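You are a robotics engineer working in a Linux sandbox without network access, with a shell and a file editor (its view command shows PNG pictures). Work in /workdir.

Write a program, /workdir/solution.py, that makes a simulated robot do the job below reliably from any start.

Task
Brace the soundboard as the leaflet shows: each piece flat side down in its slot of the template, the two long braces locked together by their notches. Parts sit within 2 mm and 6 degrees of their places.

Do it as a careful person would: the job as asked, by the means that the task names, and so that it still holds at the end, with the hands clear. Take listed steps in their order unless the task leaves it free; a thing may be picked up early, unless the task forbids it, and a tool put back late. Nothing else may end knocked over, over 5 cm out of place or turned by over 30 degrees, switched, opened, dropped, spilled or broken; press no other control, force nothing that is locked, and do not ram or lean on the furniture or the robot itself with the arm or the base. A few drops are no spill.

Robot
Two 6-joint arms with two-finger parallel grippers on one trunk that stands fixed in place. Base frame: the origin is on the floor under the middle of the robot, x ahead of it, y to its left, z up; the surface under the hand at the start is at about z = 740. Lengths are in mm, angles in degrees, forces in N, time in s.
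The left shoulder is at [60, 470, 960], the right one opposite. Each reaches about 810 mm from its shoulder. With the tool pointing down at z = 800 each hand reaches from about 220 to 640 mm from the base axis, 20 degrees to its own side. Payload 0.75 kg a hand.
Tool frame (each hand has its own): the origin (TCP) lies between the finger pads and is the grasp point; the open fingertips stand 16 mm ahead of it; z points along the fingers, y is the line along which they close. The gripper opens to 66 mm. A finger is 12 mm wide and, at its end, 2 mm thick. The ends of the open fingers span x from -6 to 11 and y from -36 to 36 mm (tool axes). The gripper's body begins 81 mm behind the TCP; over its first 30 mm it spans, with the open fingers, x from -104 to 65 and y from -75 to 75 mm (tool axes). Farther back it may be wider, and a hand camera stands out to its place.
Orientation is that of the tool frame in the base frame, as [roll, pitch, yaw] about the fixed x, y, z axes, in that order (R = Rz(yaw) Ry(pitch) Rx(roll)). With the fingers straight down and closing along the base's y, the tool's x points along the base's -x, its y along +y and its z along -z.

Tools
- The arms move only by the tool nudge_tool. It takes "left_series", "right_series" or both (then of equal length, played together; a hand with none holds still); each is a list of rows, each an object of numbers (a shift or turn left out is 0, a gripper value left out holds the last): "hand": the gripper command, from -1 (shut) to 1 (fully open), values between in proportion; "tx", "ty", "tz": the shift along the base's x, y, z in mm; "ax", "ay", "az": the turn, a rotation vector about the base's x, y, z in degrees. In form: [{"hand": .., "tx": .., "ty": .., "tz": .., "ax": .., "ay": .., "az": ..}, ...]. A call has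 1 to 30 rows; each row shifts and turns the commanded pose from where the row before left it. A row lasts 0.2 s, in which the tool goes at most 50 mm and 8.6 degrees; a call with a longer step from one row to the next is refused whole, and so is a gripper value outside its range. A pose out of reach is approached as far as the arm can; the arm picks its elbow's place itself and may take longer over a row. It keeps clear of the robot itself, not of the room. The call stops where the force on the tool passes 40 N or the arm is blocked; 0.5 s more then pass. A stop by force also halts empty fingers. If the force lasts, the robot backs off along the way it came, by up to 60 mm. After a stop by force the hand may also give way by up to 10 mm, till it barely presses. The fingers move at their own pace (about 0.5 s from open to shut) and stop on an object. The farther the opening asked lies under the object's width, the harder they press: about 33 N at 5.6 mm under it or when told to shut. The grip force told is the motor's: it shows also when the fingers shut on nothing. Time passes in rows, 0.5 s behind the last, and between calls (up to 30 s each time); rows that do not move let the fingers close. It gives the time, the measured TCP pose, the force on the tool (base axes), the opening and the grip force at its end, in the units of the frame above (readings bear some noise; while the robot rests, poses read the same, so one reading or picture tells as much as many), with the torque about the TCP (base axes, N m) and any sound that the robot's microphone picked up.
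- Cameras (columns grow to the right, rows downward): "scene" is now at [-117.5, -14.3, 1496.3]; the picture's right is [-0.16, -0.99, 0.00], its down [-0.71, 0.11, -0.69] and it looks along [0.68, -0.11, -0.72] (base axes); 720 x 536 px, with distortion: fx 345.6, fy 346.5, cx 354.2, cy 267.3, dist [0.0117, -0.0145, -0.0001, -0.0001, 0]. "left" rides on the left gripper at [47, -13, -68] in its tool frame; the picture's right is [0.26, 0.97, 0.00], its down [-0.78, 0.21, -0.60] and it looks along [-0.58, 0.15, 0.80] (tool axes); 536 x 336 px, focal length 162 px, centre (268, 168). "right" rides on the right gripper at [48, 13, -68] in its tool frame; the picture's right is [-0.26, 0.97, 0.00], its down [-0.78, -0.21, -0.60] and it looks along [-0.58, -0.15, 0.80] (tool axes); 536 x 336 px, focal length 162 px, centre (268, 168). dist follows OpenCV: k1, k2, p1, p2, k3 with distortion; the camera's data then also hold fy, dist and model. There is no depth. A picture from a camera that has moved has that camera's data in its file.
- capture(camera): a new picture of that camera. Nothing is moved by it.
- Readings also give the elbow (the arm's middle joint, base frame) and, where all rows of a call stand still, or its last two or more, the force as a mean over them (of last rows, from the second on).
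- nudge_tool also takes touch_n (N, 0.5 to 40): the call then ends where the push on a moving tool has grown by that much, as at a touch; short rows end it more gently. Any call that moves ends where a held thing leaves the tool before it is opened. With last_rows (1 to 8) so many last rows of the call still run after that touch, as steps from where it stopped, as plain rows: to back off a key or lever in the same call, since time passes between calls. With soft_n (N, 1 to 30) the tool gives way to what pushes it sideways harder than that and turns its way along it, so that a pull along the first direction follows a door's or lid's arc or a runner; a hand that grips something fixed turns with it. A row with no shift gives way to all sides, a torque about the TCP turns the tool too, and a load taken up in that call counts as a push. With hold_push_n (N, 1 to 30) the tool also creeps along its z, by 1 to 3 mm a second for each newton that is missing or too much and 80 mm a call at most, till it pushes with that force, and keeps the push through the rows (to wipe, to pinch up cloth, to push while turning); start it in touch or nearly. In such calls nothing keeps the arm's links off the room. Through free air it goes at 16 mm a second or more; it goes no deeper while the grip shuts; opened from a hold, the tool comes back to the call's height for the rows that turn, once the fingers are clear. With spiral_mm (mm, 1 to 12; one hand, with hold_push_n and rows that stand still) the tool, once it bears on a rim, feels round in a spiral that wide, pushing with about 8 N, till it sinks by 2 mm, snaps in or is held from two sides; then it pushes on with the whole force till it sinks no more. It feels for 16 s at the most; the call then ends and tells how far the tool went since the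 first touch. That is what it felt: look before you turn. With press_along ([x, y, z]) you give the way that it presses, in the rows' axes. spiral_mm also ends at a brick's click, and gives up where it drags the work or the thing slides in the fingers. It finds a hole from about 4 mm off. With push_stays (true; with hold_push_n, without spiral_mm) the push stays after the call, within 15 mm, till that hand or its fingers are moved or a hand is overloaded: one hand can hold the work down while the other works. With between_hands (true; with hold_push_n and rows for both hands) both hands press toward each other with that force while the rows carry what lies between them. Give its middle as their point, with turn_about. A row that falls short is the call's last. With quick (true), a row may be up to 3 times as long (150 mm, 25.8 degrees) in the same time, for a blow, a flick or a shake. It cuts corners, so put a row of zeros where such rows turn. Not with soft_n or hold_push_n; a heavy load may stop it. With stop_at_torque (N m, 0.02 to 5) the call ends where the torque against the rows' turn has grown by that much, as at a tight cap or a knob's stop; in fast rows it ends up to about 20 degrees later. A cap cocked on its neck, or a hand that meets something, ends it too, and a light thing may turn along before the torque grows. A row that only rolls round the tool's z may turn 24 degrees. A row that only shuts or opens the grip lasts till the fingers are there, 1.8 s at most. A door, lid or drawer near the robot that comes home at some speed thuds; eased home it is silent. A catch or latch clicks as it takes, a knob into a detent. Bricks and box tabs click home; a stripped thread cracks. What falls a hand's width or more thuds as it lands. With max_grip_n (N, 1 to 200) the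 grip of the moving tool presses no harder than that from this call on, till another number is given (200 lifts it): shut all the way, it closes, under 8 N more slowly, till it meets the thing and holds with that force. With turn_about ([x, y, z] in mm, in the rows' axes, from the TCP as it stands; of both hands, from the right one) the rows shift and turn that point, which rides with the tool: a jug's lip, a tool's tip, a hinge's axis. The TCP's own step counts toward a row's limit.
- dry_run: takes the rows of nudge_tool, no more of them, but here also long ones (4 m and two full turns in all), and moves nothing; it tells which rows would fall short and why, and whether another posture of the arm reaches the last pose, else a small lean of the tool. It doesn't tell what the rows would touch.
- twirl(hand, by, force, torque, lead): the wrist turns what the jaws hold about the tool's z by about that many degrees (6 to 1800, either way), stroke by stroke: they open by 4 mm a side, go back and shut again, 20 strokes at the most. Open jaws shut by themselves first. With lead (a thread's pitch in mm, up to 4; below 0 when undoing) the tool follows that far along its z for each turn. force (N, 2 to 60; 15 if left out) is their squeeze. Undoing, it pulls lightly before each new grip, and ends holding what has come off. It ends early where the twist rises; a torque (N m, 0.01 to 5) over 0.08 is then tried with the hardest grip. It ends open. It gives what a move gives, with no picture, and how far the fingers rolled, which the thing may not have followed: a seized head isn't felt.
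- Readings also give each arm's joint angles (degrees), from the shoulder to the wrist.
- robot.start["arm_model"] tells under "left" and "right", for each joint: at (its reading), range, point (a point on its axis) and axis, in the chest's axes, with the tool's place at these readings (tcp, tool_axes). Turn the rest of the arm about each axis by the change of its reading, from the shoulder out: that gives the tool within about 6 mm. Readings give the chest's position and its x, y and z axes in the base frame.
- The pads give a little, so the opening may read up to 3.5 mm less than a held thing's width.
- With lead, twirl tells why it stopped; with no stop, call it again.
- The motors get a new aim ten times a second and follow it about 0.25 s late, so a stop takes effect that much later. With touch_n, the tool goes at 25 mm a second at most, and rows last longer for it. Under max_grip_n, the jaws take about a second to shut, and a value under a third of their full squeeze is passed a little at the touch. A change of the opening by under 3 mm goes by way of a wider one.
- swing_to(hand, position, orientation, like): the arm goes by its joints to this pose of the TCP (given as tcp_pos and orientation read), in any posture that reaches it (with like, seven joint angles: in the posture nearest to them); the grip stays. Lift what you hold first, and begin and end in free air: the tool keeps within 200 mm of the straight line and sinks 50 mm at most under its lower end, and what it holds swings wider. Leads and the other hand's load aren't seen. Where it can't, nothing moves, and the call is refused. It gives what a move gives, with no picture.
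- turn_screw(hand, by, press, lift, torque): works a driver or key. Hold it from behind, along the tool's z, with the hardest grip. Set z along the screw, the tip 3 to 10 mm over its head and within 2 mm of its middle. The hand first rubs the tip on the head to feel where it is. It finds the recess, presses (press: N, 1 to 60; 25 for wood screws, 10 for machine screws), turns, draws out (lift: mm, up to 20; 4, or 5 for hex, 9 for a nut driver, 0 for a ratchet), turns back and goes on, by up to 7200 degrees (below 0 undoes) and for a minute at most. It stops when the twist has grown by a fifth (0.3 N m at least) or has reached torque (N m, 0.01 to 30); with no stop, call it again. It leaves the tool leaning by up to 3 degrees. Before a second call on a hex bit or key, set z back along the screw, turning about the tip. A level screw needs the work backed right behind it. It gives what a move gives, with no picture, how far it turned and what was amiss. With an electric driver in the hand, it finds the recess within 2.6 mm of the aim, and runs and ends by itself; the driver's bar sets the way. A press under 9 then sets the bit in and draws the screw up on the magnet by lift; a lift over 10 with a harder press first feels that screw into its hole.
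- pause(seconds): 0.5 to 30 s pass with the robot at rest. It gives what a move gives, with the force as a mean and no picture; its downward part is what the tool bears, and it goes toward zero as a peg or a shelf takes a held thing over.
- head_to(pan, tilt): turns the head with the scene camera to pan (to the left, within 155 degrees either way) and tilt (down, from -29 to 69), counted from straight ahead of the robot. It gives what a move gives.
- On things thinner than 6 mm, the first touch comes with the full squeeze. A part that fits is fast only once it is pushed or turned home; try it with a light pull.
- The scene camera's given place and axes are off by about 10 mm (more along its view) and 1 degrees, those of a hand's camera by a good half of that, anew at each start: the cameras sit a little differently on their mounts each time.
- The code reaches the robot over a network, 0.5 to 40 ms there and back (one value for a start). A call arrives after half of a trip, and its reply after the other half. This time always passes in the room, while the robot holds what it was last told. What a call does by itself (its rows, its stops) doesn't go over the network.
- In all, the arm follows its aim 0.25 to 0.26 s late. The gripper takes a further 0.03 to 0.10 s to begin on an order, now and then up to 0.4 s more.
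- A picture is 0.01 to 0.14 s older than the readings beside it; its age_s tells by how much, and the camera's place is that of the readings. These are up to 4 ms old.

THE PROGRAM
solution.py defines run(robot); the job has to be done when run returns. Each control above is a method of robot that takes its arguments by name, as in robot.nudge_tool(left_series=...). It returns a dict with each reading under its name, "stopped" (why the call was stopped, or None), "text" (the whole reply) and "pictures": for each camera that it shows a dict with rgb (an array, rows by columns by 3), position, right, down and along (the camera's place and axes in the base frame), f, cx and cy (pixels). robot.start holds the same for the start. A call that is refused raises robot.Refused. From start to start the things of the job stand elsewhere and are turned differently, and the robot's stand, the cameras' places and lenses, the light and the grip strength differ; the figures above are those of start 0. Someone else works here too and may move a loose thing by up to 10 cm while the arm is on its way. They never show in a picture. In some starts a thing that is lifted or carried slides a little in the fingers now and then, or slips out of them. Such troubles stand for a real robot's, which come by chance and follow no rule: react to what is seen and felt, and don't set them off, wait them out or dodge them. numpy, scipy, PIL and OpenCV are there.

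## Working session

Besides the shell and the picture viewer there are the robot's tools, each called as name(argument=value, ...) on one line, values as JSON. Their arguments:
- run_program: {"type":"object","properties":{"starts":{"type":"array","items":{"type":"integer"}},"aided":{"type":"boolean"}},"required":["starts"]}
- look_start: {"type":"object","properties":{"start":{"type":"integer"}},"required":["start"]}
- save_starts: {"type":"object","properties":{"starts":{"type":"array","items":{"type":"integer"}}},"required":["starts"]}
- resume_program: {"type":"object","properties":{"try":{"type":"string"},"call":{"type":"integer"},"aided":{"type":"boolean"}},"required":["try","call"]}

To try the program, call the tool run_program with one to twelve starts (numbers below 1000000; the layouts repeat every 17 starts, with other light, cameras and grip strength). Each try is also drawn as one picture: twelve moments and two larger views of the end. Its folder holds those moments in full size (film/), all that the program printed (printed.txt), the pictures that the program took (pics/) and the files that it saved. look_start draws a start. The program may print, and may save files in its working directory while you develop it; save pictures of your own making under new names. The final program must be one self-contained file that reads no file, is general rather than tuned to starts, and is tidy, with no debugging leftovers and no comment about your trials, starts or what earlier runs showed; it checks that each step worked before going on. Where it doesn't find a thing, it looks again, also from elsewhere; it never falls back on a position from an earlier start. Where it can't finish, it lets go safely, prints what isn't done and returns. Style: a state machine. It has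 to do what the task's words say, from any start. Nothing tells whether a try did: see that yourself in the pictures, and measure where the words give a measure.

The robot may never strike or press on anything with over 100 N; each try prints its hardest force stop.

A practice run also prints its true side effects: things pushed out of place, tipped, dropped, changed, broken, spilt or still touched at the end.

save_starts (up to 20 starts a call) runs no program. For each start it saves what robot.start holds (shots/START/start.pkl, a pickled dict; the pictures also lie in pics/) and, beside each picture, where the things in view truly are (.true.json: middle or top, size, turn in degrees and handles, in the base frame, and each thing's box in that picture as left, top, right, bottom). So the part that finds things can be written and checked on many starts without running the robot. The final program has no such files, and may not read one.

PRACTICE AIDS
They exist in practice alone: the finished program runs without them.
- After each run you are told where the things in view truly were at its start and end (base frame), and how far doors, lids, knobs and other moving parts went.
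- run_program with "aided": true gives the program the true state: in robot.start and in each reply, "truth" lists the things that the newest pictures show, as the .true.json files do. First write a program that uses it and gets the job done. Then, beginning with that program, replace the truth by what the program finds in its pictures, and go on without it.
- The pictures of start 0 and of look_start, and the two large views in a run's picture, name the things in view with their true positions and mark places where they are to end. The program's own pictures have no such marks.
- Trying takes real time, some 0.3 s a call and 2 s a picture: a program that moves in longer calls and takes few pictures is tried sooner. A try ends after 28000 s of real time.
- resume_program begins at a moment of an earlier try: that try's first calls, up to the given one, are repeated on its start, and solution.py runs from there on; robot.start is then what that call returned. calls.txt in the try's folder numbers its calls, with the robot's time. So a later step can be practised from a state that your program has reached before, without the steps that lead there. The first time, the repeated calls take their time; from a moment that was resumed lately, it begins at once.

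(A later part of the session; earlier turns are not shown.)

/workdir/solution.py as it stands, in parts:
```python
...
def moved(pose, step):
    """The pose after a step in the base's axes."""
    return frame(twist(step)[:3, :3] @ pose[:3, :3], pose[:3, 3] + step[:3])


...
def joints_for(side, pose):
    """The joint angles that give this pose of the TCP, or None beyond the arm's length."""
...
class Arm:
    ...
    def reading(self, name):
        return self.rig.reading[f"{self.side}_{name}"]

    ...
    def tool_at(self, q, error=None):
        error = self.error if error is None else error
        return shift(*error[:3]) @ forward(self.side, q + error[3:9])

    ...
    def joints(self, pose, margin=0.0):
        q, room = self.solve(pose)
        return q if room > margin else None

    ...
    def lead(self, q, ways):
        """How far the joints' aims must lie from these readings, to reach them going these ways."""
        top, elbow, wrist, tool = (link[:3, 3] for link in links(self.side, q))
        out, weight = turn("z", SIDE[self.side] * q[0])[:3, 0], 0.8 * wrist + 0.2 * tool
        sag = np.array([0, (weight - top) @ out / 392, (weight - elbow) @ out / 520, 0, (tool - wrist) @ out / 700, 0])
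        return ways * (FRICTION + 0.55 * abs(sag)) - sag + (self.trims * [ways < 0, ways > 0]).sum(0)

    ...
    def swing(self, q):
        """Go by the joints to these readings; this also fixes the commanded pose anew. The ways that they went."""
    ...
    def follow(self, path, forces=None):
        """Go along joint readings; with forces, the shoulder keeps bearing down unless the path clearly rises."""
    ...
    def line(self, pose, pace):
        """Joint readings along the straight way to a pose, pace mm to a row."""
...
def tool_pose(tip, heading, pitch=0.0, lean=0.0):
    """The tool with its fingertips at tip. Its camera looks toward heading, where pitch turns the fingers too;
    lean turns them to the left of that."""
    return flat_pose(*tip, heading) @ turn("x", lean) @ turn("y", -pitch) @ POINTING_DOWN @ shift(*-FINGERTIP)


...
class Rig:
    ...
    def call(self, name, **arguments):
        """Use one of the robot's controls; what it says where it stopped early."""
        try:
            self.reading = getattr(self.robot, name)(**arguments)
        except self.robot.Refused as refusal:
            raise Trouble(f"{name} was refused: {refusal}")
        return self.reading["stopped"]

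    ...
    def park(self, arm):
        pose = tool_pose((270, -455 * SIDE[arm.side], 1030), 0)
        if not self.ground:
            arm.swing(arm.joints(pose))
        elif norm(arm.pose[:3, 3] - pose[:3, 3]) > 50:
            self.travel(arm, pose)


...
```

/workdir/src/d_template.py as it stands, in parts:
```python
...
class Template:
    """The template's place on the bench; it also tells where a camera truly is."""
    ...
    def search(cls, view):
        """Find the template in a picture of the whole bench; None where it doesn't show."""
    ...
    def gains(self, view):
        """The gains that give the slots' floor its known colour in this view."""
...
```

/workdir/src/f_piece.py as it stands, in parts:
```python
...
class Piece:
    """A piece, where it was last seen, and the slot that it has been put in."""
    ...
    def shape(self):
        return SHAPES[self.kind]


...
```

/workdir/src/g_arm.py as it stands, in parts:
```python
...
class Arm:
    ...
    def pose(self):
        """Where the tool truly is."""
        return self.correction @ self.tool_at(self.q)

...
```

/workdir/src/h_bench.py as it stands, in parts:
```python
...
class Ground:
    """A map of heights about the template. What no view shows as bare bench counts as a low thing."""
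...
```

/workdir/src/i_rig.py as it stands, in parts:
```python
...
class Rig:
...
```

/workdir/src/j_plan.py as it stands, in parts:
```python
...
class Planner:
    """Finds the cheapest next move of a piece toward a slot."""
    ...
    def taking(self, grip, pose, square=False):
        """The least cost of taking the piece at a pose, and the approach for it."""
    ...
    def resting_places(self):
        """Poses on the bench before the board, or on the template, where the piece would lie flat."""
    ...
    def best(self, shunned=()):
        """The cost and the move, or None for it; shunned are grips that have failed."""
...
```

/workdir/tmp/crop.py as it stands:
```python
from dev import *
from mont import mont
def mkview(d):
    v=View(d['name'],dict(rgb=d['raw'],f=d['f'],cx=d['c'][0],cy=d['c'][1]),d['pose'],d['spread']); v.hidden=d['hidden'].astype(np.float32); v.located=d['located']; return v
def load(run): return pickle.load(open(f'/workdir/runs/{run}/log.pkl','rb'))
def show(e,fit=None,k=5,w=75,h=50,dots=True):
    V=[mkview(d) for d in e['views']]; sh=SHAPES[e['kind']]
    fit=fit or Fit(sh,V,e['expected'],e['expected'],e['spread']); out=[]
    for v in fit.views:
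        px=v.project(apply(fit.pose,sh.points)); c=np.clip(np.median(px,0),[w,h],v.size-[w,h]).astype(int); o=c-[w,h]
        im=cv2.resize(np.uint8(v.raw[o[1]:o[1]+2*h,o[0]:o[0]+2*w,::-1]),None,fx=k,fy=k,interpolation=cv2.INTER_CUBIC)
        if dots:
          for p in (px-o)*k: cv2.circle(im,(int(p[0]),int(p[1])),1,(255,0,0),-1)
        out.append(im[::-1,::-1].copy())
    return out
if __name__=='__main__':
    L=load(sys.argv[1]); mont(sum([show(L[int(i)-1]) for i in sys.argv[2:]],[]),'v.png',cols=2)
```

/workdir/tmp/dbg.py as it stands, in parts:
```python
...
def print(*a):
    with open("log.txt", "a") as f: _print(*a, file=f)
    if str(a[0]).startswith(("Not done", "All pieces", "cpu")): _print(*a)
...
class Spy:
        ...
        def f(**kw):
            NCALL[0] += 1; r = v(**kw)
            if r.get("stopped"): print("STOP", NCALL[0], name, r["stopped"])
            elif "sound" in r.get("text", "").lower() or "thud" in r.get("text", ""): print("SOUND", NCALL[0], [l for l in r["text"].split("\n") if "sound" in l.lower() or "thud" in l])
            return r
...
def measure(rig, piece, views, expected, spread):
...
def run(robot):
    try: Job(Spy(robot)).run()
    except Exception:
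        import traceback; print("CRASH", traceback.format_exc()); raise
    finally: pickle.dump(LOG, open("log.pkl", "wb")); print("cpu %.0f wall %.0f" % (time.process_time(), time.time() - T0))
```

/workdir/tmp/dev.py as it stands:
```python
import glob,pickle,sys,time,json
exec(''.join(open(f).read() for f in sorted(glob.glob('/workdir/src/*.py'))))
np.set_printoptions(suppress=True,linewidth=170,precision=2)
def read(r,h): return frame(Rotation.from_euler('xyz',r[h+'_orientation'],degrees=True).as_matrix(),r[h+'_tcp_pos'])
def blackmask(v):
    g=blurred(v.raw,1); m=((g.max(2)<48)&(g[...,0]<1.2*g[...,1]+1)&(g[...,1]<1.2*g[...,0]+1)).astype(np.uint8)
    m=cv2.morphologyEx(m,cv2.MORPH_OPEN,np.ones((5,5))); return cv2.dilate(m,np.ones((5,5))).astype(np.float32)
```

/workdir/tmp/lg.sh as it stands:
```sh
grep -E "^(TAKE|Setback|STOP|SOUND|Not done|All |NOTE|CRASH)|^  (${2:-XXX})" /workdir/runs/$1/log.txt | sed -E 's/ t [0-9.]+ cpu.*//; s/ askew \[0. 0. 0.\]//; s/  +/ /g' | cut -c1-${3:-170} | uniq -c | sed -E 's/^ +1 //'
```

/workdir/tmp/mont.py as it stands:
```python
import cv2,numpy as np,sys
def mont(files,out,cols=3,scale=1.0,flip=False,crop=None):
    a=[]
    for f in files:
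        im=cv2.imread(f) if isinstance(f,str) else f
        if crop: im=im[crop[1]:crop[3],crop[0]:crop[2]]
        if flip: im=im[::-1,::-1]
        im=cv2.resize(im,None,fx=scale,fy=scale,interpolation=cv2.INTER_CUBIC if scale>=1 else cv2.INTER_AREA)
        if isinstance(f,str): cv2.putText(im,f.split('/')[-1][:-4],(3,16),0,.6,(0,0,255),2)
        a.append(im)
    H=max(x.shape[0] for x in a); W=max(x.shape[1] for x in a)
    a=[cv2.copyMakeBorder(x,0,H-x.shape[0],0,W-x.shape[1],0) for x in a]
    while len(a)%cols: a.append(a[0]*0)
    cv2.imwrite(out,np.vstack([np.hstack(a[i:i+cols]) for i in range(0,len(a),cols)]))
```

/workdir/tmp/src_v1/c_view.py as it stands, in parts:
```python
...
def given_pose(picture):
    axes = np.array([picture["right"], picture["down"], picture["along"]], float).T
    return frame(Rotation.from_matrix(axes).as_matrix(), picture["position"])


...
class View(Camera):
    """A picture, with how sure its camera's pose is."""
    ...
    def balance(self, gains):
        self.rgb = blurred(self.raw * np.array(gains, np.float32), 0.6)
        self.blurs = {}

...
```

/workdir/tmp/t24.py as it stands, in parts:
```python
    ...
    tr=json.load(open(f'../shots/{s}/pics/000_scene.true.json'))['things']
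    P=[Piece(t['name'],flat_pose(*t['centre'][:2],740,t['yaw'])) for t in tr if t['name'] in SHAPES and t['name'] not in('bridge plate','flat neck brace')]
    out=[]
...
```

View /workdir/tmp/v.png

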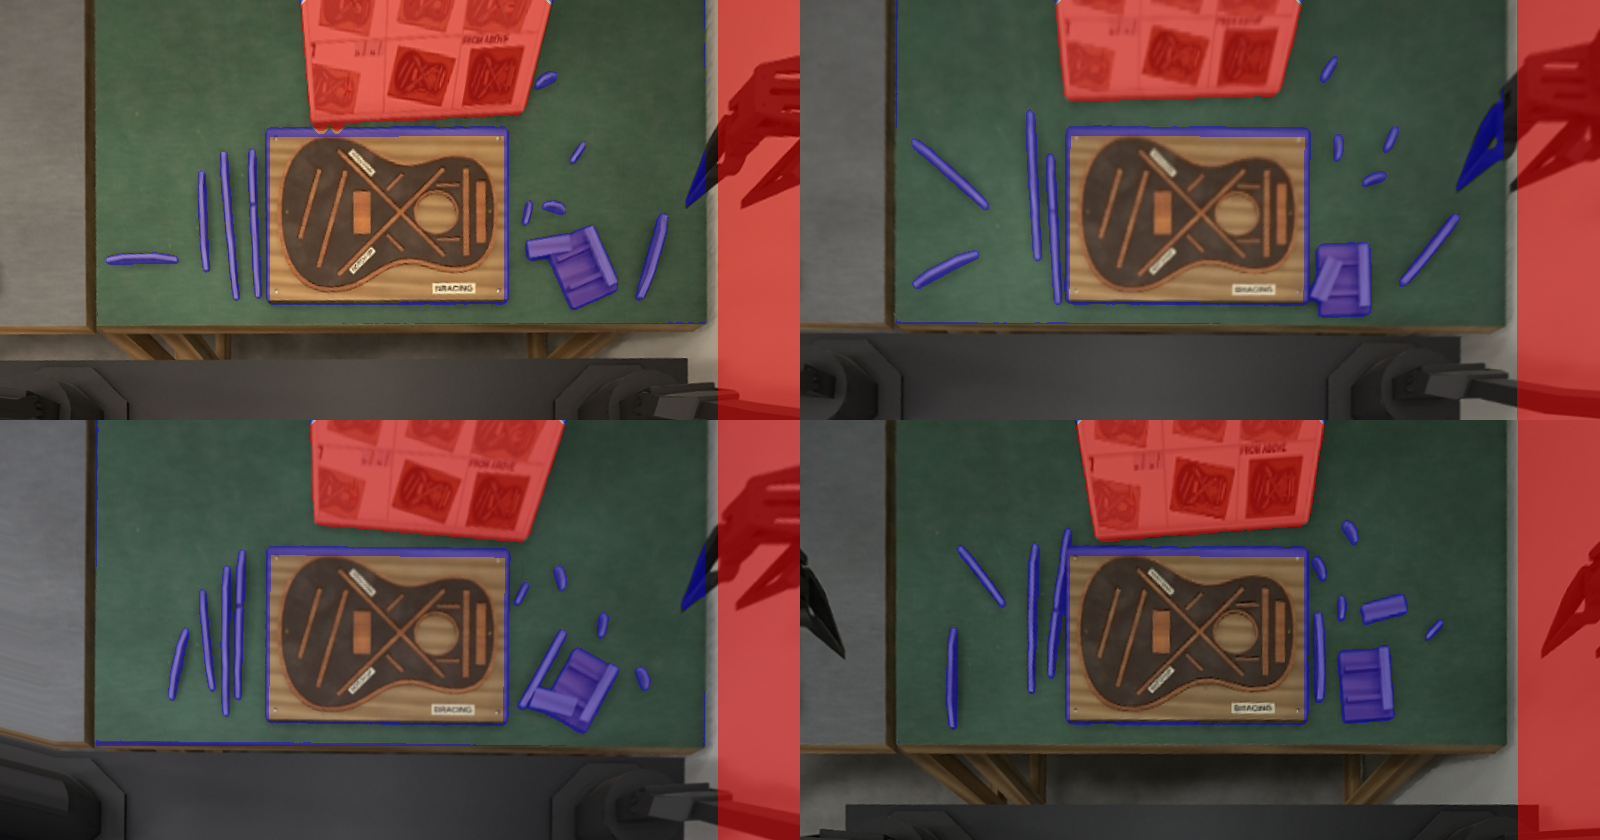

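```bash
cd /workdir && for s in 6 12 15; do echo == $s; bash tmp/lg.sh 015_start$s "grasp|hover|corner|flat|seen|CHECK|down|fit" 165 | sed -E 's/ bridge plate / /; s/ sd \[[^]]*\]//' | awk '/^TAKE/{p=1} p' | head -24 ; done
```

```text
== 6
TAKE [ 535.8 -362.2 749.4] yaw 35 tilt 12 right along -30 heading 0 pitch 28 open 45 -> [465. 100. 758.] lean 0 call 48
 fit005 [ 0. -0.18 0.22 -0.1 -0.05 -0.03] hits [116, 99, 112, 116] [116, 100, 116, 116] share 0.99 strain 1 [0, 0, 0,
 grasp [ 0.7 0.35 0.5 -0.02 0.1 0.04] F [0.7 0.1 2.6] open 45.0 call 57
 down [ 1.45 -0.01 1.02 -0.01 -0.48 -0.18] F [1.9 3.5 9.8] open 30.8 call 63
 fit006 [-0.88 0.02 0.04 0.69 -0.49 -1.32] hits [111, 115, 111] [116, 116, 115] share 0.97 strain 8 [1, 1, 1]
 fit007 [-0.88 0.07 0.01 0.35 -0.39 -1.13] hits [111, 115, 111] [116, 116, 115] share 0.97 strain 8 [1, 1, 1]
 fit008 [-0.67 0.18 0.24 1.64 -0.28 -1.18] hits [111, 115, 111] [116, 116, 115] share 0.97 strain 8 [1, 1, 1]
 fit009 [ 3.98 -4.54 -6.66 -34.63 1.78 -1.58] hits [111, 114, 111] [116, 116, 115] share 0.97 strain 32 [1, 1, 1]
TAKE [466.4 101.1 757.9] yaw 44 tilt 0 left along 10 heading 0 pitch 10 open 45 -> bridge plate lean 0 call 80
 fit010 [ 0.04 -0.09 -0.02 -0.08 -0.06 0.04] hits [111, 115, 110, 113] [116, 116, 115, 116] share 0.97 strain 12 [1, 
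 grasp [-0.53 -0.66 -1.51 0.03 -0.03 -0.01] F [ 0.1 0.3 -2.7] open 45.1 call 91
 fit011 [ 0.42 -0.05 2.2 -0.17 -0.17 -0.05] hits [78] [85] share 0.92 strain 2 [1]
 fit012 [0.46 0.19 1.23 1.08 0.45 0.15] hits [70, 85] [85, 85] share 0.91 strain 5 [1, 1]
 hover [ 2.81 -0.76 14.9 -3.76 -12.94 0.49] F [-8.3 8.4 1.9] open 30.8 call 103
 corner [ 1.86 4.62 5.47 0.4 -12.98 0.51] F [ 9.8 -5.8 7.9] open 3.3 call 104
 flat [ 3.54 2.8 4.66 -0.02 -0.29 0.6 ] F [-7.3 7.7 14.8] open 3.3 call 105
 fit013 [ 0.61 -0.15 -1.57 1.3 -0.04 -0.13] hits [55, 52] [116, 104] share 0.49 strain 1 [1, 1]
 CHECK side 0.6 [-1.96 -1.9 -1.24 -1.17] blur 0.51 share 0.49 2 [ 0.61 -0.15 -1.57 1.3 -0.04 -0.13]
 fit014 [ 0.87 -0.24 0.11 6.91 -0.17 -0.05] hits [55, 51, 13] [116, 101, 106] share 0.37 strain 6 [1, 1, 1]
 CHECK side 0.9 [-1.94 -1.69 1.91 2.16] blur 0.43 share 0.37 3 [ 0.87 -0.24 0.11 6.91 -0.17 -0.05]
 fit015 [-0.2 0.19 -2.57 3.92 0.21 -0.01] hits [67, 45, 48, 59] [116, 103, 108, 116] share 0.49 strain 22 [1, 1, 1, 1
 CHECK side 0.2 [-3.82 -3.51 -1.63 -1.32] blur 0.41 share 0.49 4 [-0.2 0.19 -2.57 3.92 0.21 -0.01]
Setback: the isn't where it should be
 fit016 [ -4.56 -9.35 -15.62 4.48 2.62 -3.85] hits [75, 9, 28] [84, 12, 34] share 0.86 strain 27 [0, 0, 1]
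== 12
TAKE [ 549.1 -302.1 750. ] yaw 41 tilt 14 right along -30 heading 0 pitch 20 open 45 -> [465. 77. 758.] lean 0 call 50
 fit005 [ 0.05 -0.03 0.2 -0.05 -0.11 0.03] hits [110, 112, 82, 115] [110, 116, 86, 116] share 0.98 strain 1 [0, 0, 0,
 grasp [ 0.04 -0.58 -0.2 0.1 -0.05 -0.04] F [-2.3 -0.7 -0.3] open 44.8 call 61
 down [-1.46 -0.53 -1.77 -0.02 0.09 -0.11] F [0.9 0.5 7.8] open 30.8 call 67
 fit006 [ 0.28 -0.07 0.78 -18.21 1.05 0.89] hits [24, 7, 5] [116, 103, 116] share 0.11 strain 6 [1, 1, 1]
 fit007 [-0.98 -0.24 0.24 -4.65 0.62 3.24] hits [35, 61, 36] [105, 74, 106] share 0.46 strain 6 [1, 1, 1]
 fit008 [-1.44 -2.08 0.94 -4.99 0.69 0.34] hits [36, 68, 37] [106, 75, 107] share 0.49 strain 6 [1, 1, 1]
 fit009 [-0.68 -3.39 1.33 -2.35 0.19 -1.27] hits [24, 4, 6] [116, 116, 116] share 0.10 strain 2 [1, 1, 1]
Setback: the isn't where it should be
 fit010 [ -2.13 -11.62 -13.08 -12.11 -7.67 2.59] hits [50, 70, 43] [56, 76, 52] share 0.89 strain 29 [0, 1, 1]
 fit011 [-0.03 0.1 0.09 0.23 -0.51 0.53] hits [0, 3, 0] [0, 64, 0] share 0.05 strain 0 [0, 1, 1]
 fit012 [ 0. -0.84 0.62 0.59 -0.76 -0.44] hits [0, 6, 0] [0, 73, 0] share 0.08 strain 0 [0, 1, 1]
 fit013 [ 4.62 -6.85 6.71 -10.29 -12.77 -13.22] hits [0, 2, 61] [0, 66, 116] share 0.35 strain 23 [0, 1, 1]
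Setback: no hand can bring the to its slot
 fit014 [-0.33 0.71 -0.31 -1.48 0.18 -0.34] hits [102, 104, 103] [116, 116, 113] share 0.90 strain 5 [1, 1, 1]
 fit015 [ 1.26 -1.19 -4.78 -19.19 -18.29 6.87] hits [0, 62, 0] [0, 116, 0] share 0.53 strain 25 [1, 1, 1]
 fit016 [ 1.73 10.08 -14.98 -2.67 4.52 -10.4 ] hits [83, 44, 0] [116, 116, 0] share 0.55 strain 34 [1, 1, 1]
 fit017 [ 0.35 8. 0.32 14.28 6.82 13.38] hits [102, 104, 103] [116, 116, 113] share 0.90 strain 21 [1, 1, 1]
Setback: no hand can bring the to its slot
 fit018 [-0.22 0.81 -0.23 -1.79 -0.16 -0.08] hits [104, 103, 103] [116, 116, 113] share 0.90 strain 5 [1, 1, 1]
 fit019 [ 0.03 0.66 0.17 -4.41 -0.47 -0.25] hits [67, 46, 0] [116, 114, 0] share 0.49 strain 1 [1, 1, 1]
 fit020 [ -0.85 -1.87 -3.98 -18.04 -17.68 6.23] hits [0, 64, 0] [0, 116, 0] share 0.55 strain 21 [1, 1, 1]
 fit021 [ 2.06 10.37 -14.73 -1.29 5.46 -9.82] hits [82, 43, 0] [116, 116, 0] share 0.54 strain 33 [1, 1, 1]
Setback: no hand can bring the to its slot
== 15
TAKE [ 563.7 -361. 739.8] yaw 104 tilt 0 right along 30 heading 180 pitch 20 open 45 -> [457. 16. 758.] lean 0 call 51
 fit005 [-0.04 0.01 0.1 0.02 0.06 -0.01] hits [116, 108, 115, 109] [116, 108, 116, 109] share 1.00 strain 3 [0, 0, 1,
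 grasp [ 0.84 0.95 -1.66 -0.27 0.27 0. ] F [-8.5 -2. 2.4] open 45.0 call 61
 down [ 0.31 1.5 1.06 0.43 0.06 -0.08] F [-3.2 -2.5 6.2] open 30.8 call 69
 fit006 [ 0.27 0.02 -0.24 -0.71 -0.99 -0.03] hits [0, 13, 6] [0, 115, 116] share 0.08 strain 0 [1, 1, 1]
 fit007 [-0.16 -0.96 0.84 -6.04 -0.5 1.43] hits [0, 7, 5] [0, 107, 116] share 0.05 strain 1 [1, 1, 1]
 fit008 [ 0.05 -0.29 -0.21 -1.11 -0.17 -0.09] hits [7, 6, 4] [103, 103, 116] share 0.05 strain 1 [1, 1, 1]
 fit009 [ -1.03 0.89 3.08 -23.94 -6.26 4.45] hits [0, 34, 68] [0, 102, 116] share 0.47 strain 12 [1, 1, 1]
Setback: the isn't where it should be
 fit010 [-0. 0.71 0.23 0.89 -2.21 0.54] hits [0, 12, 53] [0, 103, 93] share 0.33 strain 0 [1, 1, 1]
 fit011 [ 1.16 7.67 4.59 1.62 -0.79 7.34] hits [0, 16, 47] [0, 93, 83] share 0.36 strain 7 [1, 1, 1]
 fit012 [ 0.23 1.04 0.34 2.13 -1.24 1.13] hits [57, 4, 11] [87, 109, 86] share 0.26 strain 0 [1, 1, 1]
 fit013 [ 0.03 2.83 1.07 1.93 -0.83 -4.14] hits [31, 17, 16] [77, 101, 75] share 0.25 strain 6 [1, 1, 1]
 fit014 [0. 0. 0. 0. 0. 0.] hits [0, 0, 0] [0, 0, 0] share 0.00 strain 0 [1, 1, 1]
 fit015 [ 0.26 -12.2 -4.26 2.56 4.76 -6.88] hits [0, 43, 0] [0, 116, 0] share 0.37 strain 13 [1, 1, 1]
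 fit016 [-0. 0.2 0.5 -2.2 -1.6 0.54] hits [28, 3, 18] [41, 76, 116] share 0.21 strain 0 [1, 1, 1]
 fit017 [ 0.01 -13.06 -2.87 -4.62 20.57 1.04] hits [0, 69, 0] [0, 85, 0] share 0.81 strain 29 [1, 1, 1]
Setback: no hand can bring the to its slot
 fit018 [ 0. 0.51 -1.17 4.32 2.66 1.22] hits [45, 43, 24] [116, 116, 73] share 0.37 strain 1 [1, 1, 1]
 fit019 [ 0.67 -0.83 -3.1 -1. -1.1 -0.04] hits [7, 2, 35] [112, 96, 101] share 0.14 strain 1 [1, 1, 1]
 fit020 [-0.69 -1.9 1.53 1.17 -0.7 2.29] hits [9, 29, 6] [116, 116, 86] share 0.14 strain 1 [1, 1, 1]
 fit021 [-0.42 -0.31 0.96 -3.01 -0.87 0. ] hits [6, 21, 8] [116, 116, 86] share 0.11 strain 0 [1, 1, 1]
Setback: the isn't where it should be
 fit022 [ 0. -1.37 0.48 -0.66 0.46 4.93] hits [0, 11, 42] [0, 98, 79] share 0.30 strain 1 [1, 1, 1]
```

```bash
cd /workdir/tmp && cat > c2.py <<'E'
import sys,cv2,numpy as np
from mont import mont
# usage: c2.py RUN:n RUN:n ... -> stack the fit pictures
ims=[]
for a in sys.argv[1:]:
    r,n=a.split(':'); im=cv2.imread(f'../runs/{r}/fit{int(n):03d}.jpg')
    ims+= [cv2.resize(im[:,i:i+660],(440,280),interpolation=cv2.INTER_AREA) for i in range(0,im.shape[1],660)][-3:]
    while len(ims)%3: ims.append(np.zeros((280,440,3),np.uint8))
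mont(ims,'v.png',cols=3)
E
python c2.py 015_start6:12 015_start6:15 015_start12:8 015_start15:9 015_start10:1
```

```text
(no output)
```

View /workdir/tmp/v.png

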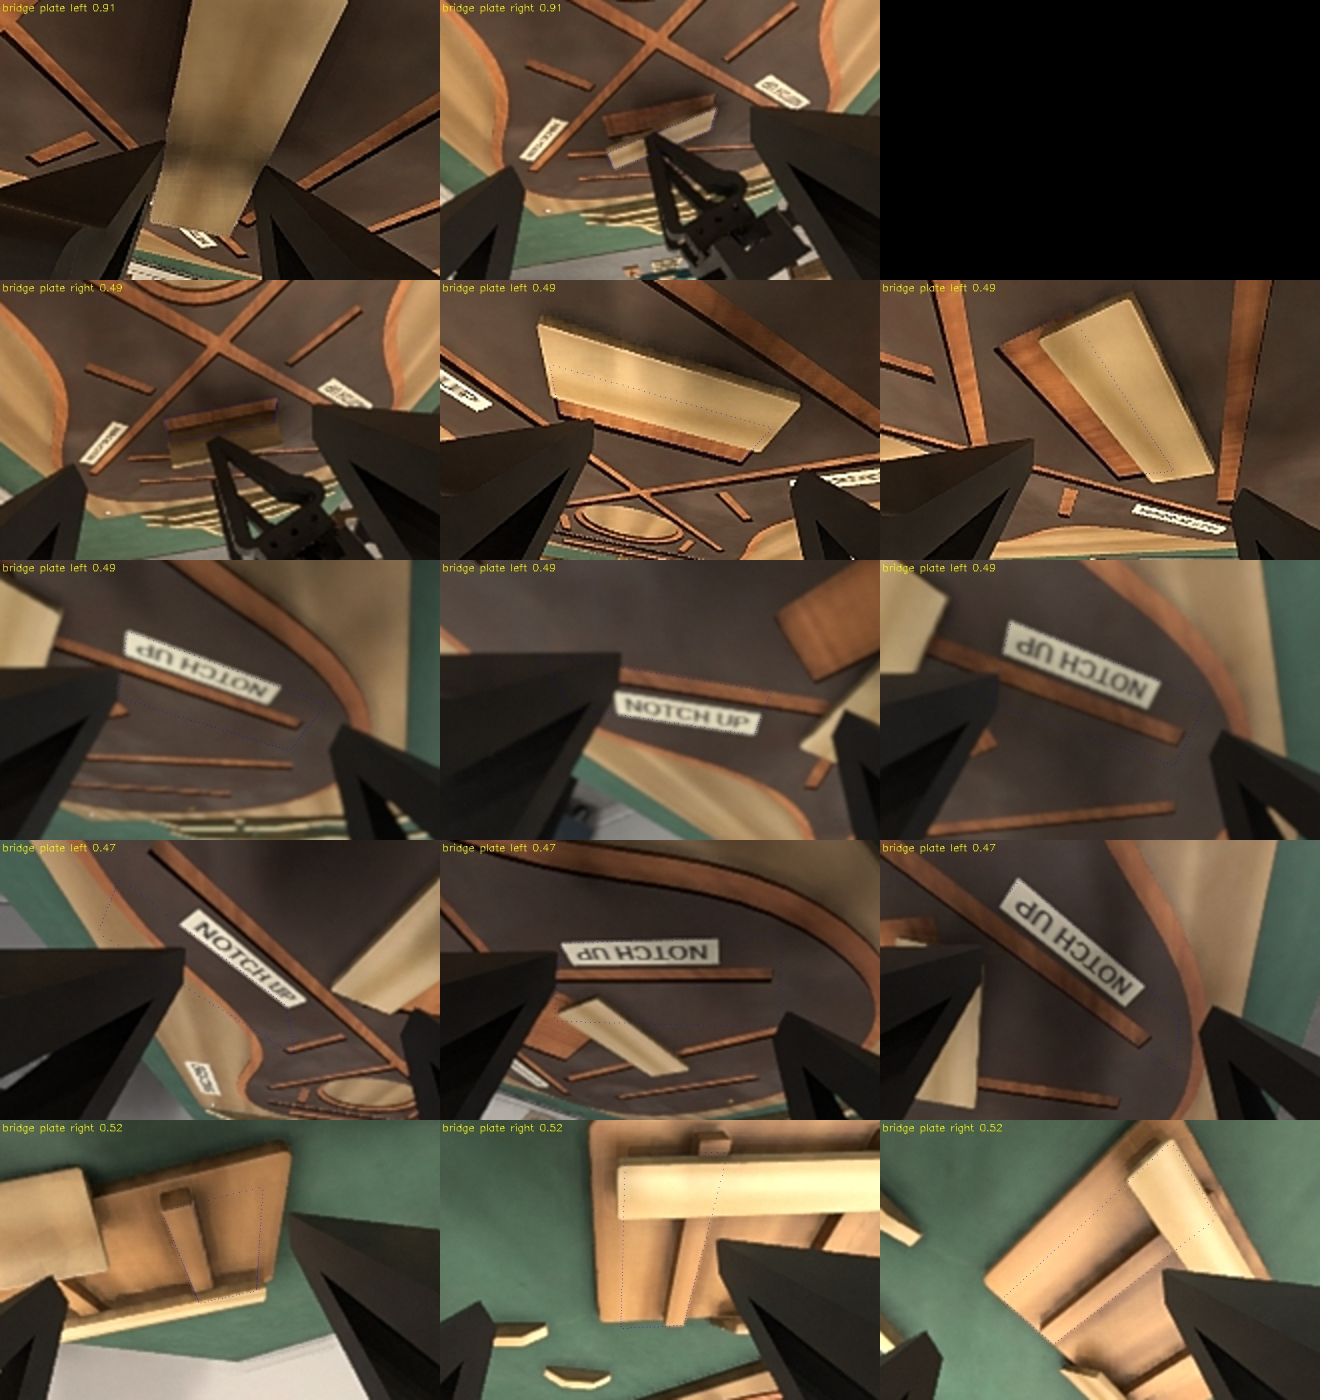

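```bash
cd /workdir/tmp && sed -n 60,76p ../runs/015_start12/calls.txt | tr '\n' ';'; echo; ls ../runs/015_start12/pics | grep png | sed -n 18,32p | tr '\n' ' '; ls ../runs/015_start15/pics | grep png | sed -n 18,32p | tr '\n' ' '; ls ../runs/015_start12/film | tr '\n' ' '
```

```text
60 191.2 s swing_to;61 191.9 s swing_to;62 193.2 s nudge_tool;63 195.0 s nudge_tool;64 200.9 s nudge_tool;65 201.0 s capture;66 202.6 s nudge_tool;67 205.3 s nudge_tool;68 206.2 s nudge_tool;69 207.6 s nudge_tool;70 209.7 s nudge_tool;71 211.0 s nudge_tool;72 217.6 s nudge_tool;73 219.0 s nudge_tool;74 219.0 s capture;75 226.0 s nudge_tool;76 227.1 s nudge_tool;
048_right.png 052_scene.png 054_right.png 058_right.png 065_right.png 069_right.png 082_right.png 093_scene.png 096_left.png 101_left.png 105_left.png 110_scene.png 113_right.png 118_right.png 120_right.png 048_right.png 052_scene.png 056_right.png 061_right.png 066_right.png 070_right.png 084_right.png 094_scene.png 096_left.png 100_left.png 102_left.png 108_scene.png 110_left.png 115_left.png 119_left.png 00_0s.png 01_64s.png 02_135s.png 03_205s.png 04_269s.png 05_376s.png 06_552s.png 07_726s.png 08_841s.png 09_946s.png 10_1070s.png 11_1133s.png 
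```

```bash
cd /workdir/tmp && python - <<'E'
import cv2
from mont import mont
R='../runs/015_start'
def sc(f): return cv2.resize(cv2.imread(f)[130:330,200:520],(536,336),interpolation=cv2.INTER_CUBIC)
mont([cv2.imread(R+'12/pics/082_right.png'),sc(R+'12/film/03_205s.png'),sc(R+'12/pics/093_scene.png'),cv2.imread(R+'15/pics/084_right.png'),sc(R+'15/pics/094_scene.png'),cv2.imread(R+'15/pics/096_left.png')],'v.png',cols=3)
E
```

```text
(no output)
```

View /workdir/tmp/v.png

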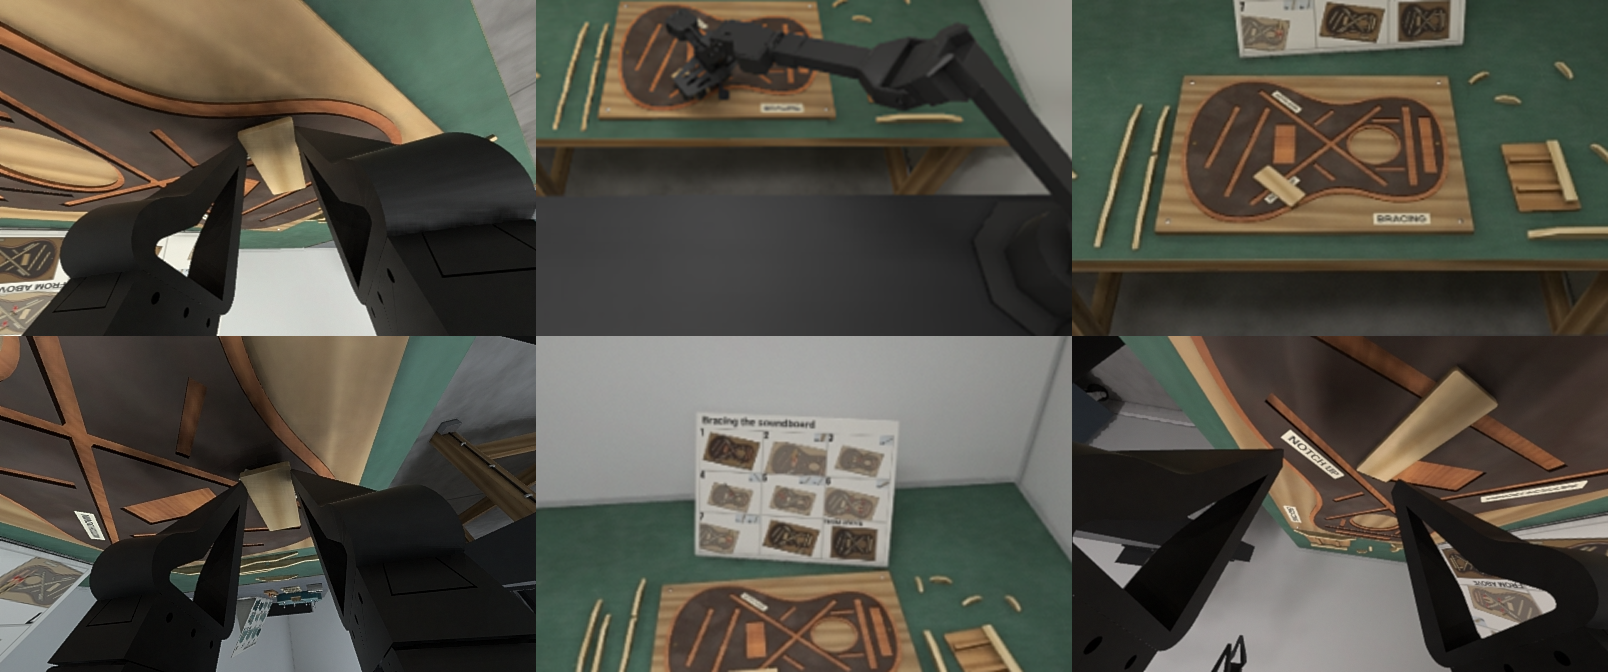

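```bash
cd /workdir/tmp && cat > off.py <<'E'
from crop import *
from PIL import Image
def pic(f):
    d=json.load(open(f.replace('.png','.json'))); d['rgb']=np.array(Image.open(f).convert('RGB')); return d
class R: pass
def rebuild(run,n,scene=1):
    s=int(run.split('start')[1]); r=R(); r.start=pickle.load(open(f'../shots/{s%17}/start.pkl','rb')); rig=Rig(r)
    e=load(run)[n-1]; fs=sorted(glob.glob(f'../runs/{run}/pics/*_scene.png')); p=pic(fs[scene])
    v=View('scene',p,given_pose(p),None); rig.template=T=Template.search(v); v.balance(T.gains(v)); rig.scene=v; rig.ground=Ground(T,v)
    rig.pieces=[Piece(k,p) for k,p in e['others']]
    piece=Piece(e['kind'],e['expected']); rig.pieces.append(piece)
    return rig,piece,e
E
cat > t21.py <<'E'
from off import *
rig,piece,e=rebuild('015_start12',14)
piece.pose=measure(rig,piece,[mkview(d) for d in e['views']],e['expected'],e['spread']).pose
print(piece.pose, rig.template.pose[:3,3],[ (p.kind,p.pose[:3,3].round()) for p in rig.pieces if 'plate' in p.kind])
pl=Planner(rig,piece,'bridge plate')
print([(g.arm.side,g.along,g.heading,g.pitch,round(c,1)) for g in pl.grips for c in [pl.taking(g,piece.pose)[0]] if c<np.inf][:20])
print([(g.arm.side,g.along,g.heading,g.pitch,round(c[0],1)) for g,c in pl.ends.items() if c[0]<np.inf])
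print(len(list(pl.resting_places())), pl.best())
E
python t21.py
```

```text
[[  -0.     -1.     -0.03  404.32]
 [   1.     -0.      0.   -107.78]
 [  -0.     -0.03    1.    747.38]
 [   0.      0.      0.      1.  ]] [555.81  -2.19 755.  ] [('bridge plate', array([ 404., -108.,  747.]))]
[]
[('left', -30, 0, -24, np.float64(0.7)), ('left', -30, 0, -12, np.float64(0.8)), ('left', -30, 0, 20, np.float64(0.6)), ('left', -30, 0, 28, np.float64(0.5)), ('left', -30, 0, 35, np.float64(0.6)), ('left', -30, 0, 41, np.float64(0.6)), ('left', -30, 0, 46, np.float64(0.7)), ('left', -30, 0, 50, np.float64(0.8)), ('left', -30, 180, -24, np.float64(0.7)), ('left', -30, 180, -12, np.float64(0.9)), ('left', -30, 180, 10, np.float64(1.1)), ('left', -30, 180, 20, np.float64(0.7)), ('left', -30, 180, 28, np.float64(0.7)), ('left', -30, 180, 35, np.float64(0.9)), ('left', -30, 180, 41, np.float64(1.6)), ('left', -20, 0, -24, np.float64(0.8)), ('left', -20, 0, -12, np.float64(0.8)), ('left', -20, 0, 20, np.float64(0.8)), ('left', -20, 0, 28, np.float64(0.7)), ('left', -20, 0, 35, np.float64(0.6)), ('left', -20, 0, 41, np.float64(0.7)), ('left', -20, 0, 46, np.float64(0.7)), ('left', -20, 0, 50, np.float64(0.8)), ('left', -20, 180, -24, np.float64(0.8)), ('left', -20, 180, 10, np.float64(0.8)), ('left', -20, 180, 20, np.float64(0.7)), ('left', -20, 180, 28, np.float64(0.8)), ('left', -20, 180, 35, np.float64(1.1)), ('left', -20, 180, 41, np.float64(2.4)), ('left', -10, 0, -24, np.float64(1.0)), ('left', -10, 0, -12, np.float64(0.9)), ('left', -10, 0, 0, np.float64(1.1)), ('left', -10, 0, 10, np.float64(1.6)), ('left', -10, 0, 20, np.float64(1.8)), ('left', -10, 0, 28, np.float64(0.9)), ('left', -10, 0, 35, np.float64(0.8)), ('left', -10, 0, 41, np.float64(0.8)), ('left', -10, 0, 46, np.float64(0.9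)), ('left', -10, 0, 50, np.float64(0.9)), ('left', -10, 180, -24, np.float64(0.9)), ('left', -10, 180, -12, np.float64(1.7)), ('left', -10, 180, 0, np.float64(1.4)), ('left', -10, 180, 10, np.float64(0.8)), ('left', -10, 180, 20, np.float64(0.9)), ('left', -10, 180, 28, np.float64(1.0)), ('left', -10, 180, 35, np.float64(1.5)), ('left', -10, 180, 41, np.float64(1.7)), ('left', -10, 180, 46, np.float64(1.6)), ('left', -10, 180, 50, np.float64(1.6)), ('left', 0, 0, -24, np.float64(1.3)), ('left', 0, 0, -12, np.float64(1.1)), ('left', 0, 0, 0, np.float64(1.1)), ('left', 0, 0, 10, np.float64(1.1)), ('left', 0, 0, 20, np.float64(1.1)), ('left', 0, 0, 28, np.float64(1.4)), ('left', 0, 0, 35, np.float64(1.1)), ('left', 0, 0, 41, np.float64(1.1)), ('left', 0, 0, 46, np.float64(1.1)), ('left', 0, 0, 50, np.float64(1.1)), ('left', 0, 180, -24, np.float64(1.3)), ('left', 0, 180, -12, np.float64(1.1)), ('left', 0, 180, 0, np.float64(1.1)), ('left', 0, 180, 10, np.float64(1.1)), ('left', 0, 180, 20, np.float64(1.1)), ('left', 0, 180, 28, np.float64(1.4)), ('left', 0, 180, 35, np.float64(1.1)), ('left', 0, 180, 41, np.float64(1.1)), ('left', 0, 180, 46, np.float64(1.1)), ('left', 0, 180, 50, np.float64(1.1)), ('left', 10, 0, -24, np.float64(0.9)), ('left', 10, 0, -12, np.float64(1.7)), ('left', 10, 0, 0, np.float64(1.4)), ('left', 10, 0, 10, np.float64(0.8)), ('left', 10, 0, 20, np.float64(0.9)), ('left', 10, 0, 28, np.float64(1.0)), ('left', 10, 0, 35, np.float64(1.5)), ('left', 10, 0, 41, np.float64(1.7)), ('left', 10, 0, 46, np.float64(1.6)), ('left', 10, 0, 50, np.float64(1.6)), ('left', 10, 180, -24, np.float64(1.0)), ('left', 10, 180, -12, np.float64(0.9)), ('left', 10, 180, 0, np.float64(1.1)), ('left', 10, 180, 10, np.float64(1.6)), ('left', 10, 180, 20, np.float64(1.8)), ('left',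 10, 180, 28, np.float64(0.9)), ('left', 10, 180, 35, np.float64(0.8)), ('left', 10, 180, 41, np.float64(0.8)), ('left', 10, 180, 46, np.float64(0.9)), ('left', 10, 180, 50, np.float64(0.9)), ('left', 20, 0, -24, np.float64(0.8)), ('left', 20, 0, 10, np.float64(0.8)), ('left', 20, 0, 20, np.float64(0.7)), ('left', 20, 0, 28, np.float64(0.8)), ('left', 20, 0, 35, np.float64(1.1)), ('left', 20, 0, 41, np.float64(2.4)), ('left', 20, 180, -24, np.float64(0.8)), ('left', 20, 180, -12, np.float64(0.8)), ('left', 20, 180, 20, np.float64(0.8)), ('left', 20, 180, 28, np.float64(0.7)), ('left', 20, 180, 35, np.float64(0.6)), ('left', 20, 180, 41, np.float64(0.7)), ('left', 20, 180, 46, np.float64(0.7)), ('left', 20, 180, 50, np.float64(0.8)), ('left', 30, 0, -24, np.float64(0.7)), ('left', 30, 0, -12, np.float64(0.9)), ('left', 30, 0, 10, np.float64(1.1)), ('left', 30, 0, 20, np.float64(0.7)), ('left', 30, 0, 28, np.float64(0.7)), ('left', 30, 0, 35, np.float64(0.9)), ('left', 30, 0, 41, np.float64(1.6)), ('left', 30, 180, -24, np.float64(0.7)), ('left', 30, 180, -12, np.float64(0.8)), ('left', 30, 180, 20, np.float64(0.6)), ('left', 30, 180, 28, np.float64(0.5)), ('left', 30, 180, 35, np.float64(0.6)), ('left', 30, 180, 41, np.float64(0.6)), ('left', 30, 180, 46, np.float64(0.7)), ('left', 30, 180, 50, np.float64(0.8))]
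27 (inf, None)
```

```bash
cd /workdir && python - <<'E'
import re,glob,numpy as np
np.set_printoptions(precision=1,suppress=True,linewidth=200)
for f in sorted(glob.glob('runs/015*/log.txt'),key=lambda s:int(re.findall(r'start(\d+)',s)[0])):
    L=open(f).read().split('\n'); out=[]; fresh=False
    for i,l in enumerate(L):
        if l.startswith('TAKE'): fresh=True
        if l.startswith('  hover') and fresh and L[i-1].startswith('  fit'):
            v=np.array(re.search(r'\[(.*?)\]',L[i-1]).group(1).split(),float); fresh=False
            out.append('%s(%.1f %.1f %.1f)'%(L[i-1].split()[1][:3],v[0],v[2],v[4]))
    print(f[9:16].strip('/l'),' '.join(out))
E
bash tmp/lg.sh 015_start11 "grasp|hover|corner|flat|seen|CHECK" 150 | sed -E 's/ finger brace / /' | awk '/^TAKE \[ 606/{p=1} p' | head -14
```

```text
start0 bri(-0.4 0.6 0.8) not(-1.2 -3.0 0.5) lap(2.4 -2.3 -0.3) lon(-1.0 1.2 -0.8) sho(0.0 -0.7 0.7) fin(-0.2 -0.2 -0.6) fin(0.7 0.5 0.2) fin(-2.3 0.1 -0.4) fin(-5.4 0.6 -0.7) fla(-0.1 0.4 0.0) thi(-1.2 -0.4 0.2)
start1 bri(-0.6 -0.4 0.2) not(-1.0 -2.2 0.2) lap(1.0 -0.9 -0.5) lon(-0.8 -0.5 -0.0) sho(0.9 -1.6 -0.4) fin(0.6 0.9 -0.9) fin(0.2 -1.5 -5.1) fin(0.1 0.3 -0.0)
start2 bri(-2.3 -1.1 0.9) not(-2.3 -3.0 0.4) lap(1.2 -1.7 -0.2) lon(0.1 -0.1 0.5) sho(-0.7 -1.8 0.5) fin(-0.5 1.2 -0.2) fin(-0.0 0.1 0.1) fin(-2.5 0.5 -0.5)
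start5 bri(0.4 0.2 0.1) not(-2.4 -3.0 0.5) lap(2.1 -0.9 -0.5)
start6 bri(0.5 1.2 0.5)
start7 bri(-0.2 -1.3 -0.1) not(-2.7 -3.0 0.4) lap(1.0 -2.8 -0.3) lon(-1.6 0.2 0.3) sho(0.4 -1.9 -0.8) fin(-0.3 -0.7 -1.4)
start8 bri(1.1 -1.1 0.9) not(-2.3 -2.1 -0.0) lap(1.3 -0.8 -0.7) lon(-0.7 -0.3 -0.8)
start10 
start11 bri(-0.1 0.6 0.3) not(-0.0 -0.0 0.0) lap(1.7 -2.4 -0.3) lon(-2.6 -0.5 -0.1) sho(-3.5 0.3 0.5) fin(-2.0 -1.5 2.6) fin(0.2 0.1 0.1)
start12 
start14 bri(-0.9 -0.6 3.7) not(1.1 -0.9 -0.0) lap(1.0 -1.0 -0.3) lon(-0.2 0.1 0.9) sho(-0.2 -1.0 1.1)
start15 
TAKE [ 606. -431.6 739.9] yaw 168 tilt 0 right along 0 heading 180 pitch 10 open 20 -> far lower finger brace lean -20 call 288
 grasp [0.43 0.09 0.24 0.11 0.17 0.04] F [-1.7 -0.7 2. ] open 20.1 call 294
 hover [ -1.29 -1.75 7.62 -20.04 2.44 -0.66] F [12.3 8.5 -3.5] open 5.8 call 303
 corner [ 0.54 -1.32 2.62 -20.33 2.7 -0.41] F [12.2 6.1 8.5] open 5.8 call 304
 flat [ 1.25 -1.67 2.41 -20.04 0.29 0.5 ] F [-8.8 -4.5 9.6] open 5.8 call 305
 seen [ 2.52 -1.18 2.87 -19.95 -1.1 0.81] F [0.8 0.7 0.6] open 5.8 call 308
 CHECK side 1.6 [-1.65 -1.36 2.96 3.26] blur 0.72 share 0.91 2 [ 1.5 0.78 0.8 2.38 -6.03 -0.13]
 CHECK side 2.5 [-2.25 -2.18 3.87 3.94] blur 0.42 share 0.93 3 [ 2.26 0.4 0.84 0.64 -7.99 0.51]
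 CHECK side 3.0 [-1.76 -1.73 4.08 4.11] blur 0.34 share 0.90 4 [ 2.73 0.38 1.18 0.26 -7.63 0.6 ]
Setback: the isn't seated
TAKE [ 589.9 -108. 756.2] yaw 135 tilt 8 right along 0 heading 180 pitch 28 open 25 askew [-16. 1. -9.] -> far lower finger brace lean -2
 grasp [-0.01 0.08 -0.17 0.14 0.03 0.04] F [-11. -9.7 2.8] open 25.1 call 329
STOP 331 nudge_tool stopped in row 6 (right hand): the held thing left the tool; the commanded pose is now the measured one
Setback: the right arm stopped in row 6 (right hand): the held thing left the tool; the commanded pose is now the measured one
```

```bash
cd /workdir && ls runs/013_start0 runs/014_start0 | grep -v png | head -20; ls tmp/*.py | tr '\n' ' '; python - <<'E'
import pickle,glob
for f in glob.glob('/workdir/runs/01[34]_start0/*.pkl'):
    L=pickle.load(open(f,'rb')); print(f,len(L),type(L[0])); 
    e=L[5]; print({k:(getattr(v,'shape',v)) for k,v in e.items()} if isinstance(e,dict) else [getattr(v,'shape',v) for v in e])
E
```

```text
runs/013_start0:
calls.txt
film
log.pkl
pics
printed.txt
solution.py

runs/014_start0:
calls.txt
film
log.pkl
pics
printed.txt
solution.py
tmp/base.py tmp/c2.py tmp/cam.py tmp/crop.py tmp/db.py tmp/dbg.py tmp/dev.py tmp/exp1.py tmp/exp2.py tmp/exp3.py tmp/exp4.py tmp/g.py tmp/kin.py tmp/mont.py tmp/off.py tmp/pt.py tmp/sheet.py tmp/sub.py tmp/t1.py tmp/t10.py tmp/t11.py tmp/t12.py tmp/t13.py tmp/t14.py tmp/t15.py tmp/t16.py tmp/t17.py tmp/t18.py tmp/t19.py tmp/t2.py tmp/t20.py tmp/t21.py tmp/t22.py tmp/t23.py tmp/t24.py tmp/t25.py tmp/t3.py tmp/t4.py tmp/t5.py tmp/t6.py tmp/t7.py tmp/t8.py tmp/t9.py tmp/tb.py tmp/tb2.py /workdir/runs/014_start0/log.pkl 70 <class 'tuple'>
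['left', (480, 80, 830), (6,), (6,), (6,), (6,), (6,), 0.7999999999999989]
/workdir/runs/013_start0/log.pkl 150 <class 'tuple'>
['left', 2, (6,), (6,), (6,), (6,), (6,)]
```

```bash
cd /workdir && tail -32 tmp/exp3.py; tail -12 tmp/exp4.py
```

```text
import pickle
def run(robot):
    rig = Rig(robot); L = []; rnd = np.random.default_rng(0)
    for arm in rig.arms: rig.park(arm)
    for arm, tip, hd, p in ((rig.arms[0], (480, 80, 830), -45, 10), (rig.arms[1], (620, -150, 830), 30, 30)):
        q0 = arm.joints(tool_pose(tip, hd, p)); arm.swing(q0)
        for i in range(75):
            mode = i % 3
            goal = arm.joints(moved(arm.tool_at(q0), np.r_[rnd.normal(0, 1.5, 3), rnd.normal(0, 0.3, 3)]), -9)
            start = arm.q; way = np.sign(goal - start); lead = SAG + way * DEAD_BAND
            aims = [start + (goal - start) * t + lead for t in eased(3)]
            if mode: aims += [aims[-1] - np.array([0, (0.35, 0.8)[mode - 1] * way[1], 0, 0, 0, 0]), aims[-1]]
            arm.play([forward(arm.side, a) for a in aims + aims[-1:]])
            q1 = arm.q
            if i % 5 == 0: rig.call("pause", seconds=1.5)
            L.append((arm.side, mode, start, goal, aims[-1], q1, arm.q))
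    pickle.dump(L, open("log.pkl", "wb"))
        if arm is rig.arms[1]: rig.park(rig.arms[0])
        q0 = arm.joints(tool_pose(tip, hd, p)); arm.swing(q0)
        for i in range(14):
            goal = arm.joints(moved(arm.tool_at(q0), np.r_[rnd.normal(0, 1.5 + 2 * (i % 2), 3), rnd.normal(0, 0.3, 3)]), -9)
            start = arm.q; way = np.sign(goal - start); aim = goal + B + way * D
            c = forward(arm.side, aim); t = rig.reading["clock"]
            r = rig.call("swing_to", hand=arm.side, position=c[:3, 3].tolist(), orientation=Rotation.from_matrix(c[:3, :3]).as_euler("xyz", True).tolist(), like=np.insert(aim, 2, 0).tolist())
            if i == 0: print(rig.reading["text"][:200])
            q1 = arm.q; dt = rig.reading["clock"] - t
            if i % 5 == 0: rig.call("pause", seconds=1.5)
            L.append((arm.side, tip, start, goal, aim, q1, arm.q, dt))
    pickle.dump(L, open("log.pkl", "wb"))
```

```bash
cd /workdir && cat > tmp/exp5.py <<'E'


import pickle
def run(robot):
    rig = Rig(robot); L = []; rnd = np.random.default_rng(0)
    for arm in rig.arms: rig.park(arm)
    def rec(arm, kind, aim, start):
        L.append((arm.side, kind, start, aim, arm.q, np.r_[arm.reading("contact_force"), arm.reading("ft_torque")], arm.command))
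    for arm, tip, hd, p in ((rig.arms[0], (480, 80, 830), -45, 10), (rig.arms[0], (500, -50, 820), -48, 30), (rig.arms[1], (610, -130, 815), 30, 22), (rig.arms[1], (420, -300, 830), 30, 0)):
        if arm is rig.arms[1]: rig.park(rig.arms[0])
        q0 = arm.joints(tool_pose(tip, hd, p), -9); print(q0); arm.swing(q0)
        for i in range(44):
            goal = arm.joints(moved(arm.tool_at(q0), np.r_[rnd.normal(0, 2, 3), rnd.normal(0, 0.3, 3)]), -30)
            start = arm.q
            if i < 14:
                ways = np.sign(goal - start) * (abs(goal - start) > 0.03); aim = goal + arm.lead(goal, ways); arm.swing(goal); rec(arm, "swing", aim, start)
            else:
                arm.follow(arm.line(arm.tool_at(goal), 1.5) if i % 3 else [start]); rec(arm, "nudge" if i % 3 else "relax", joints_for(arm.side, arm.command), start)
            if i % 7 == 0:
                rig.call("pause", seconds=1.0); rec(arm, "pause", L[-1][3], start)
    pickle.dump(L, open("log.pkl", "wb"))
E
cat src/*.py tmp/exp5.py > solution.py
```

```text
(no output)
```

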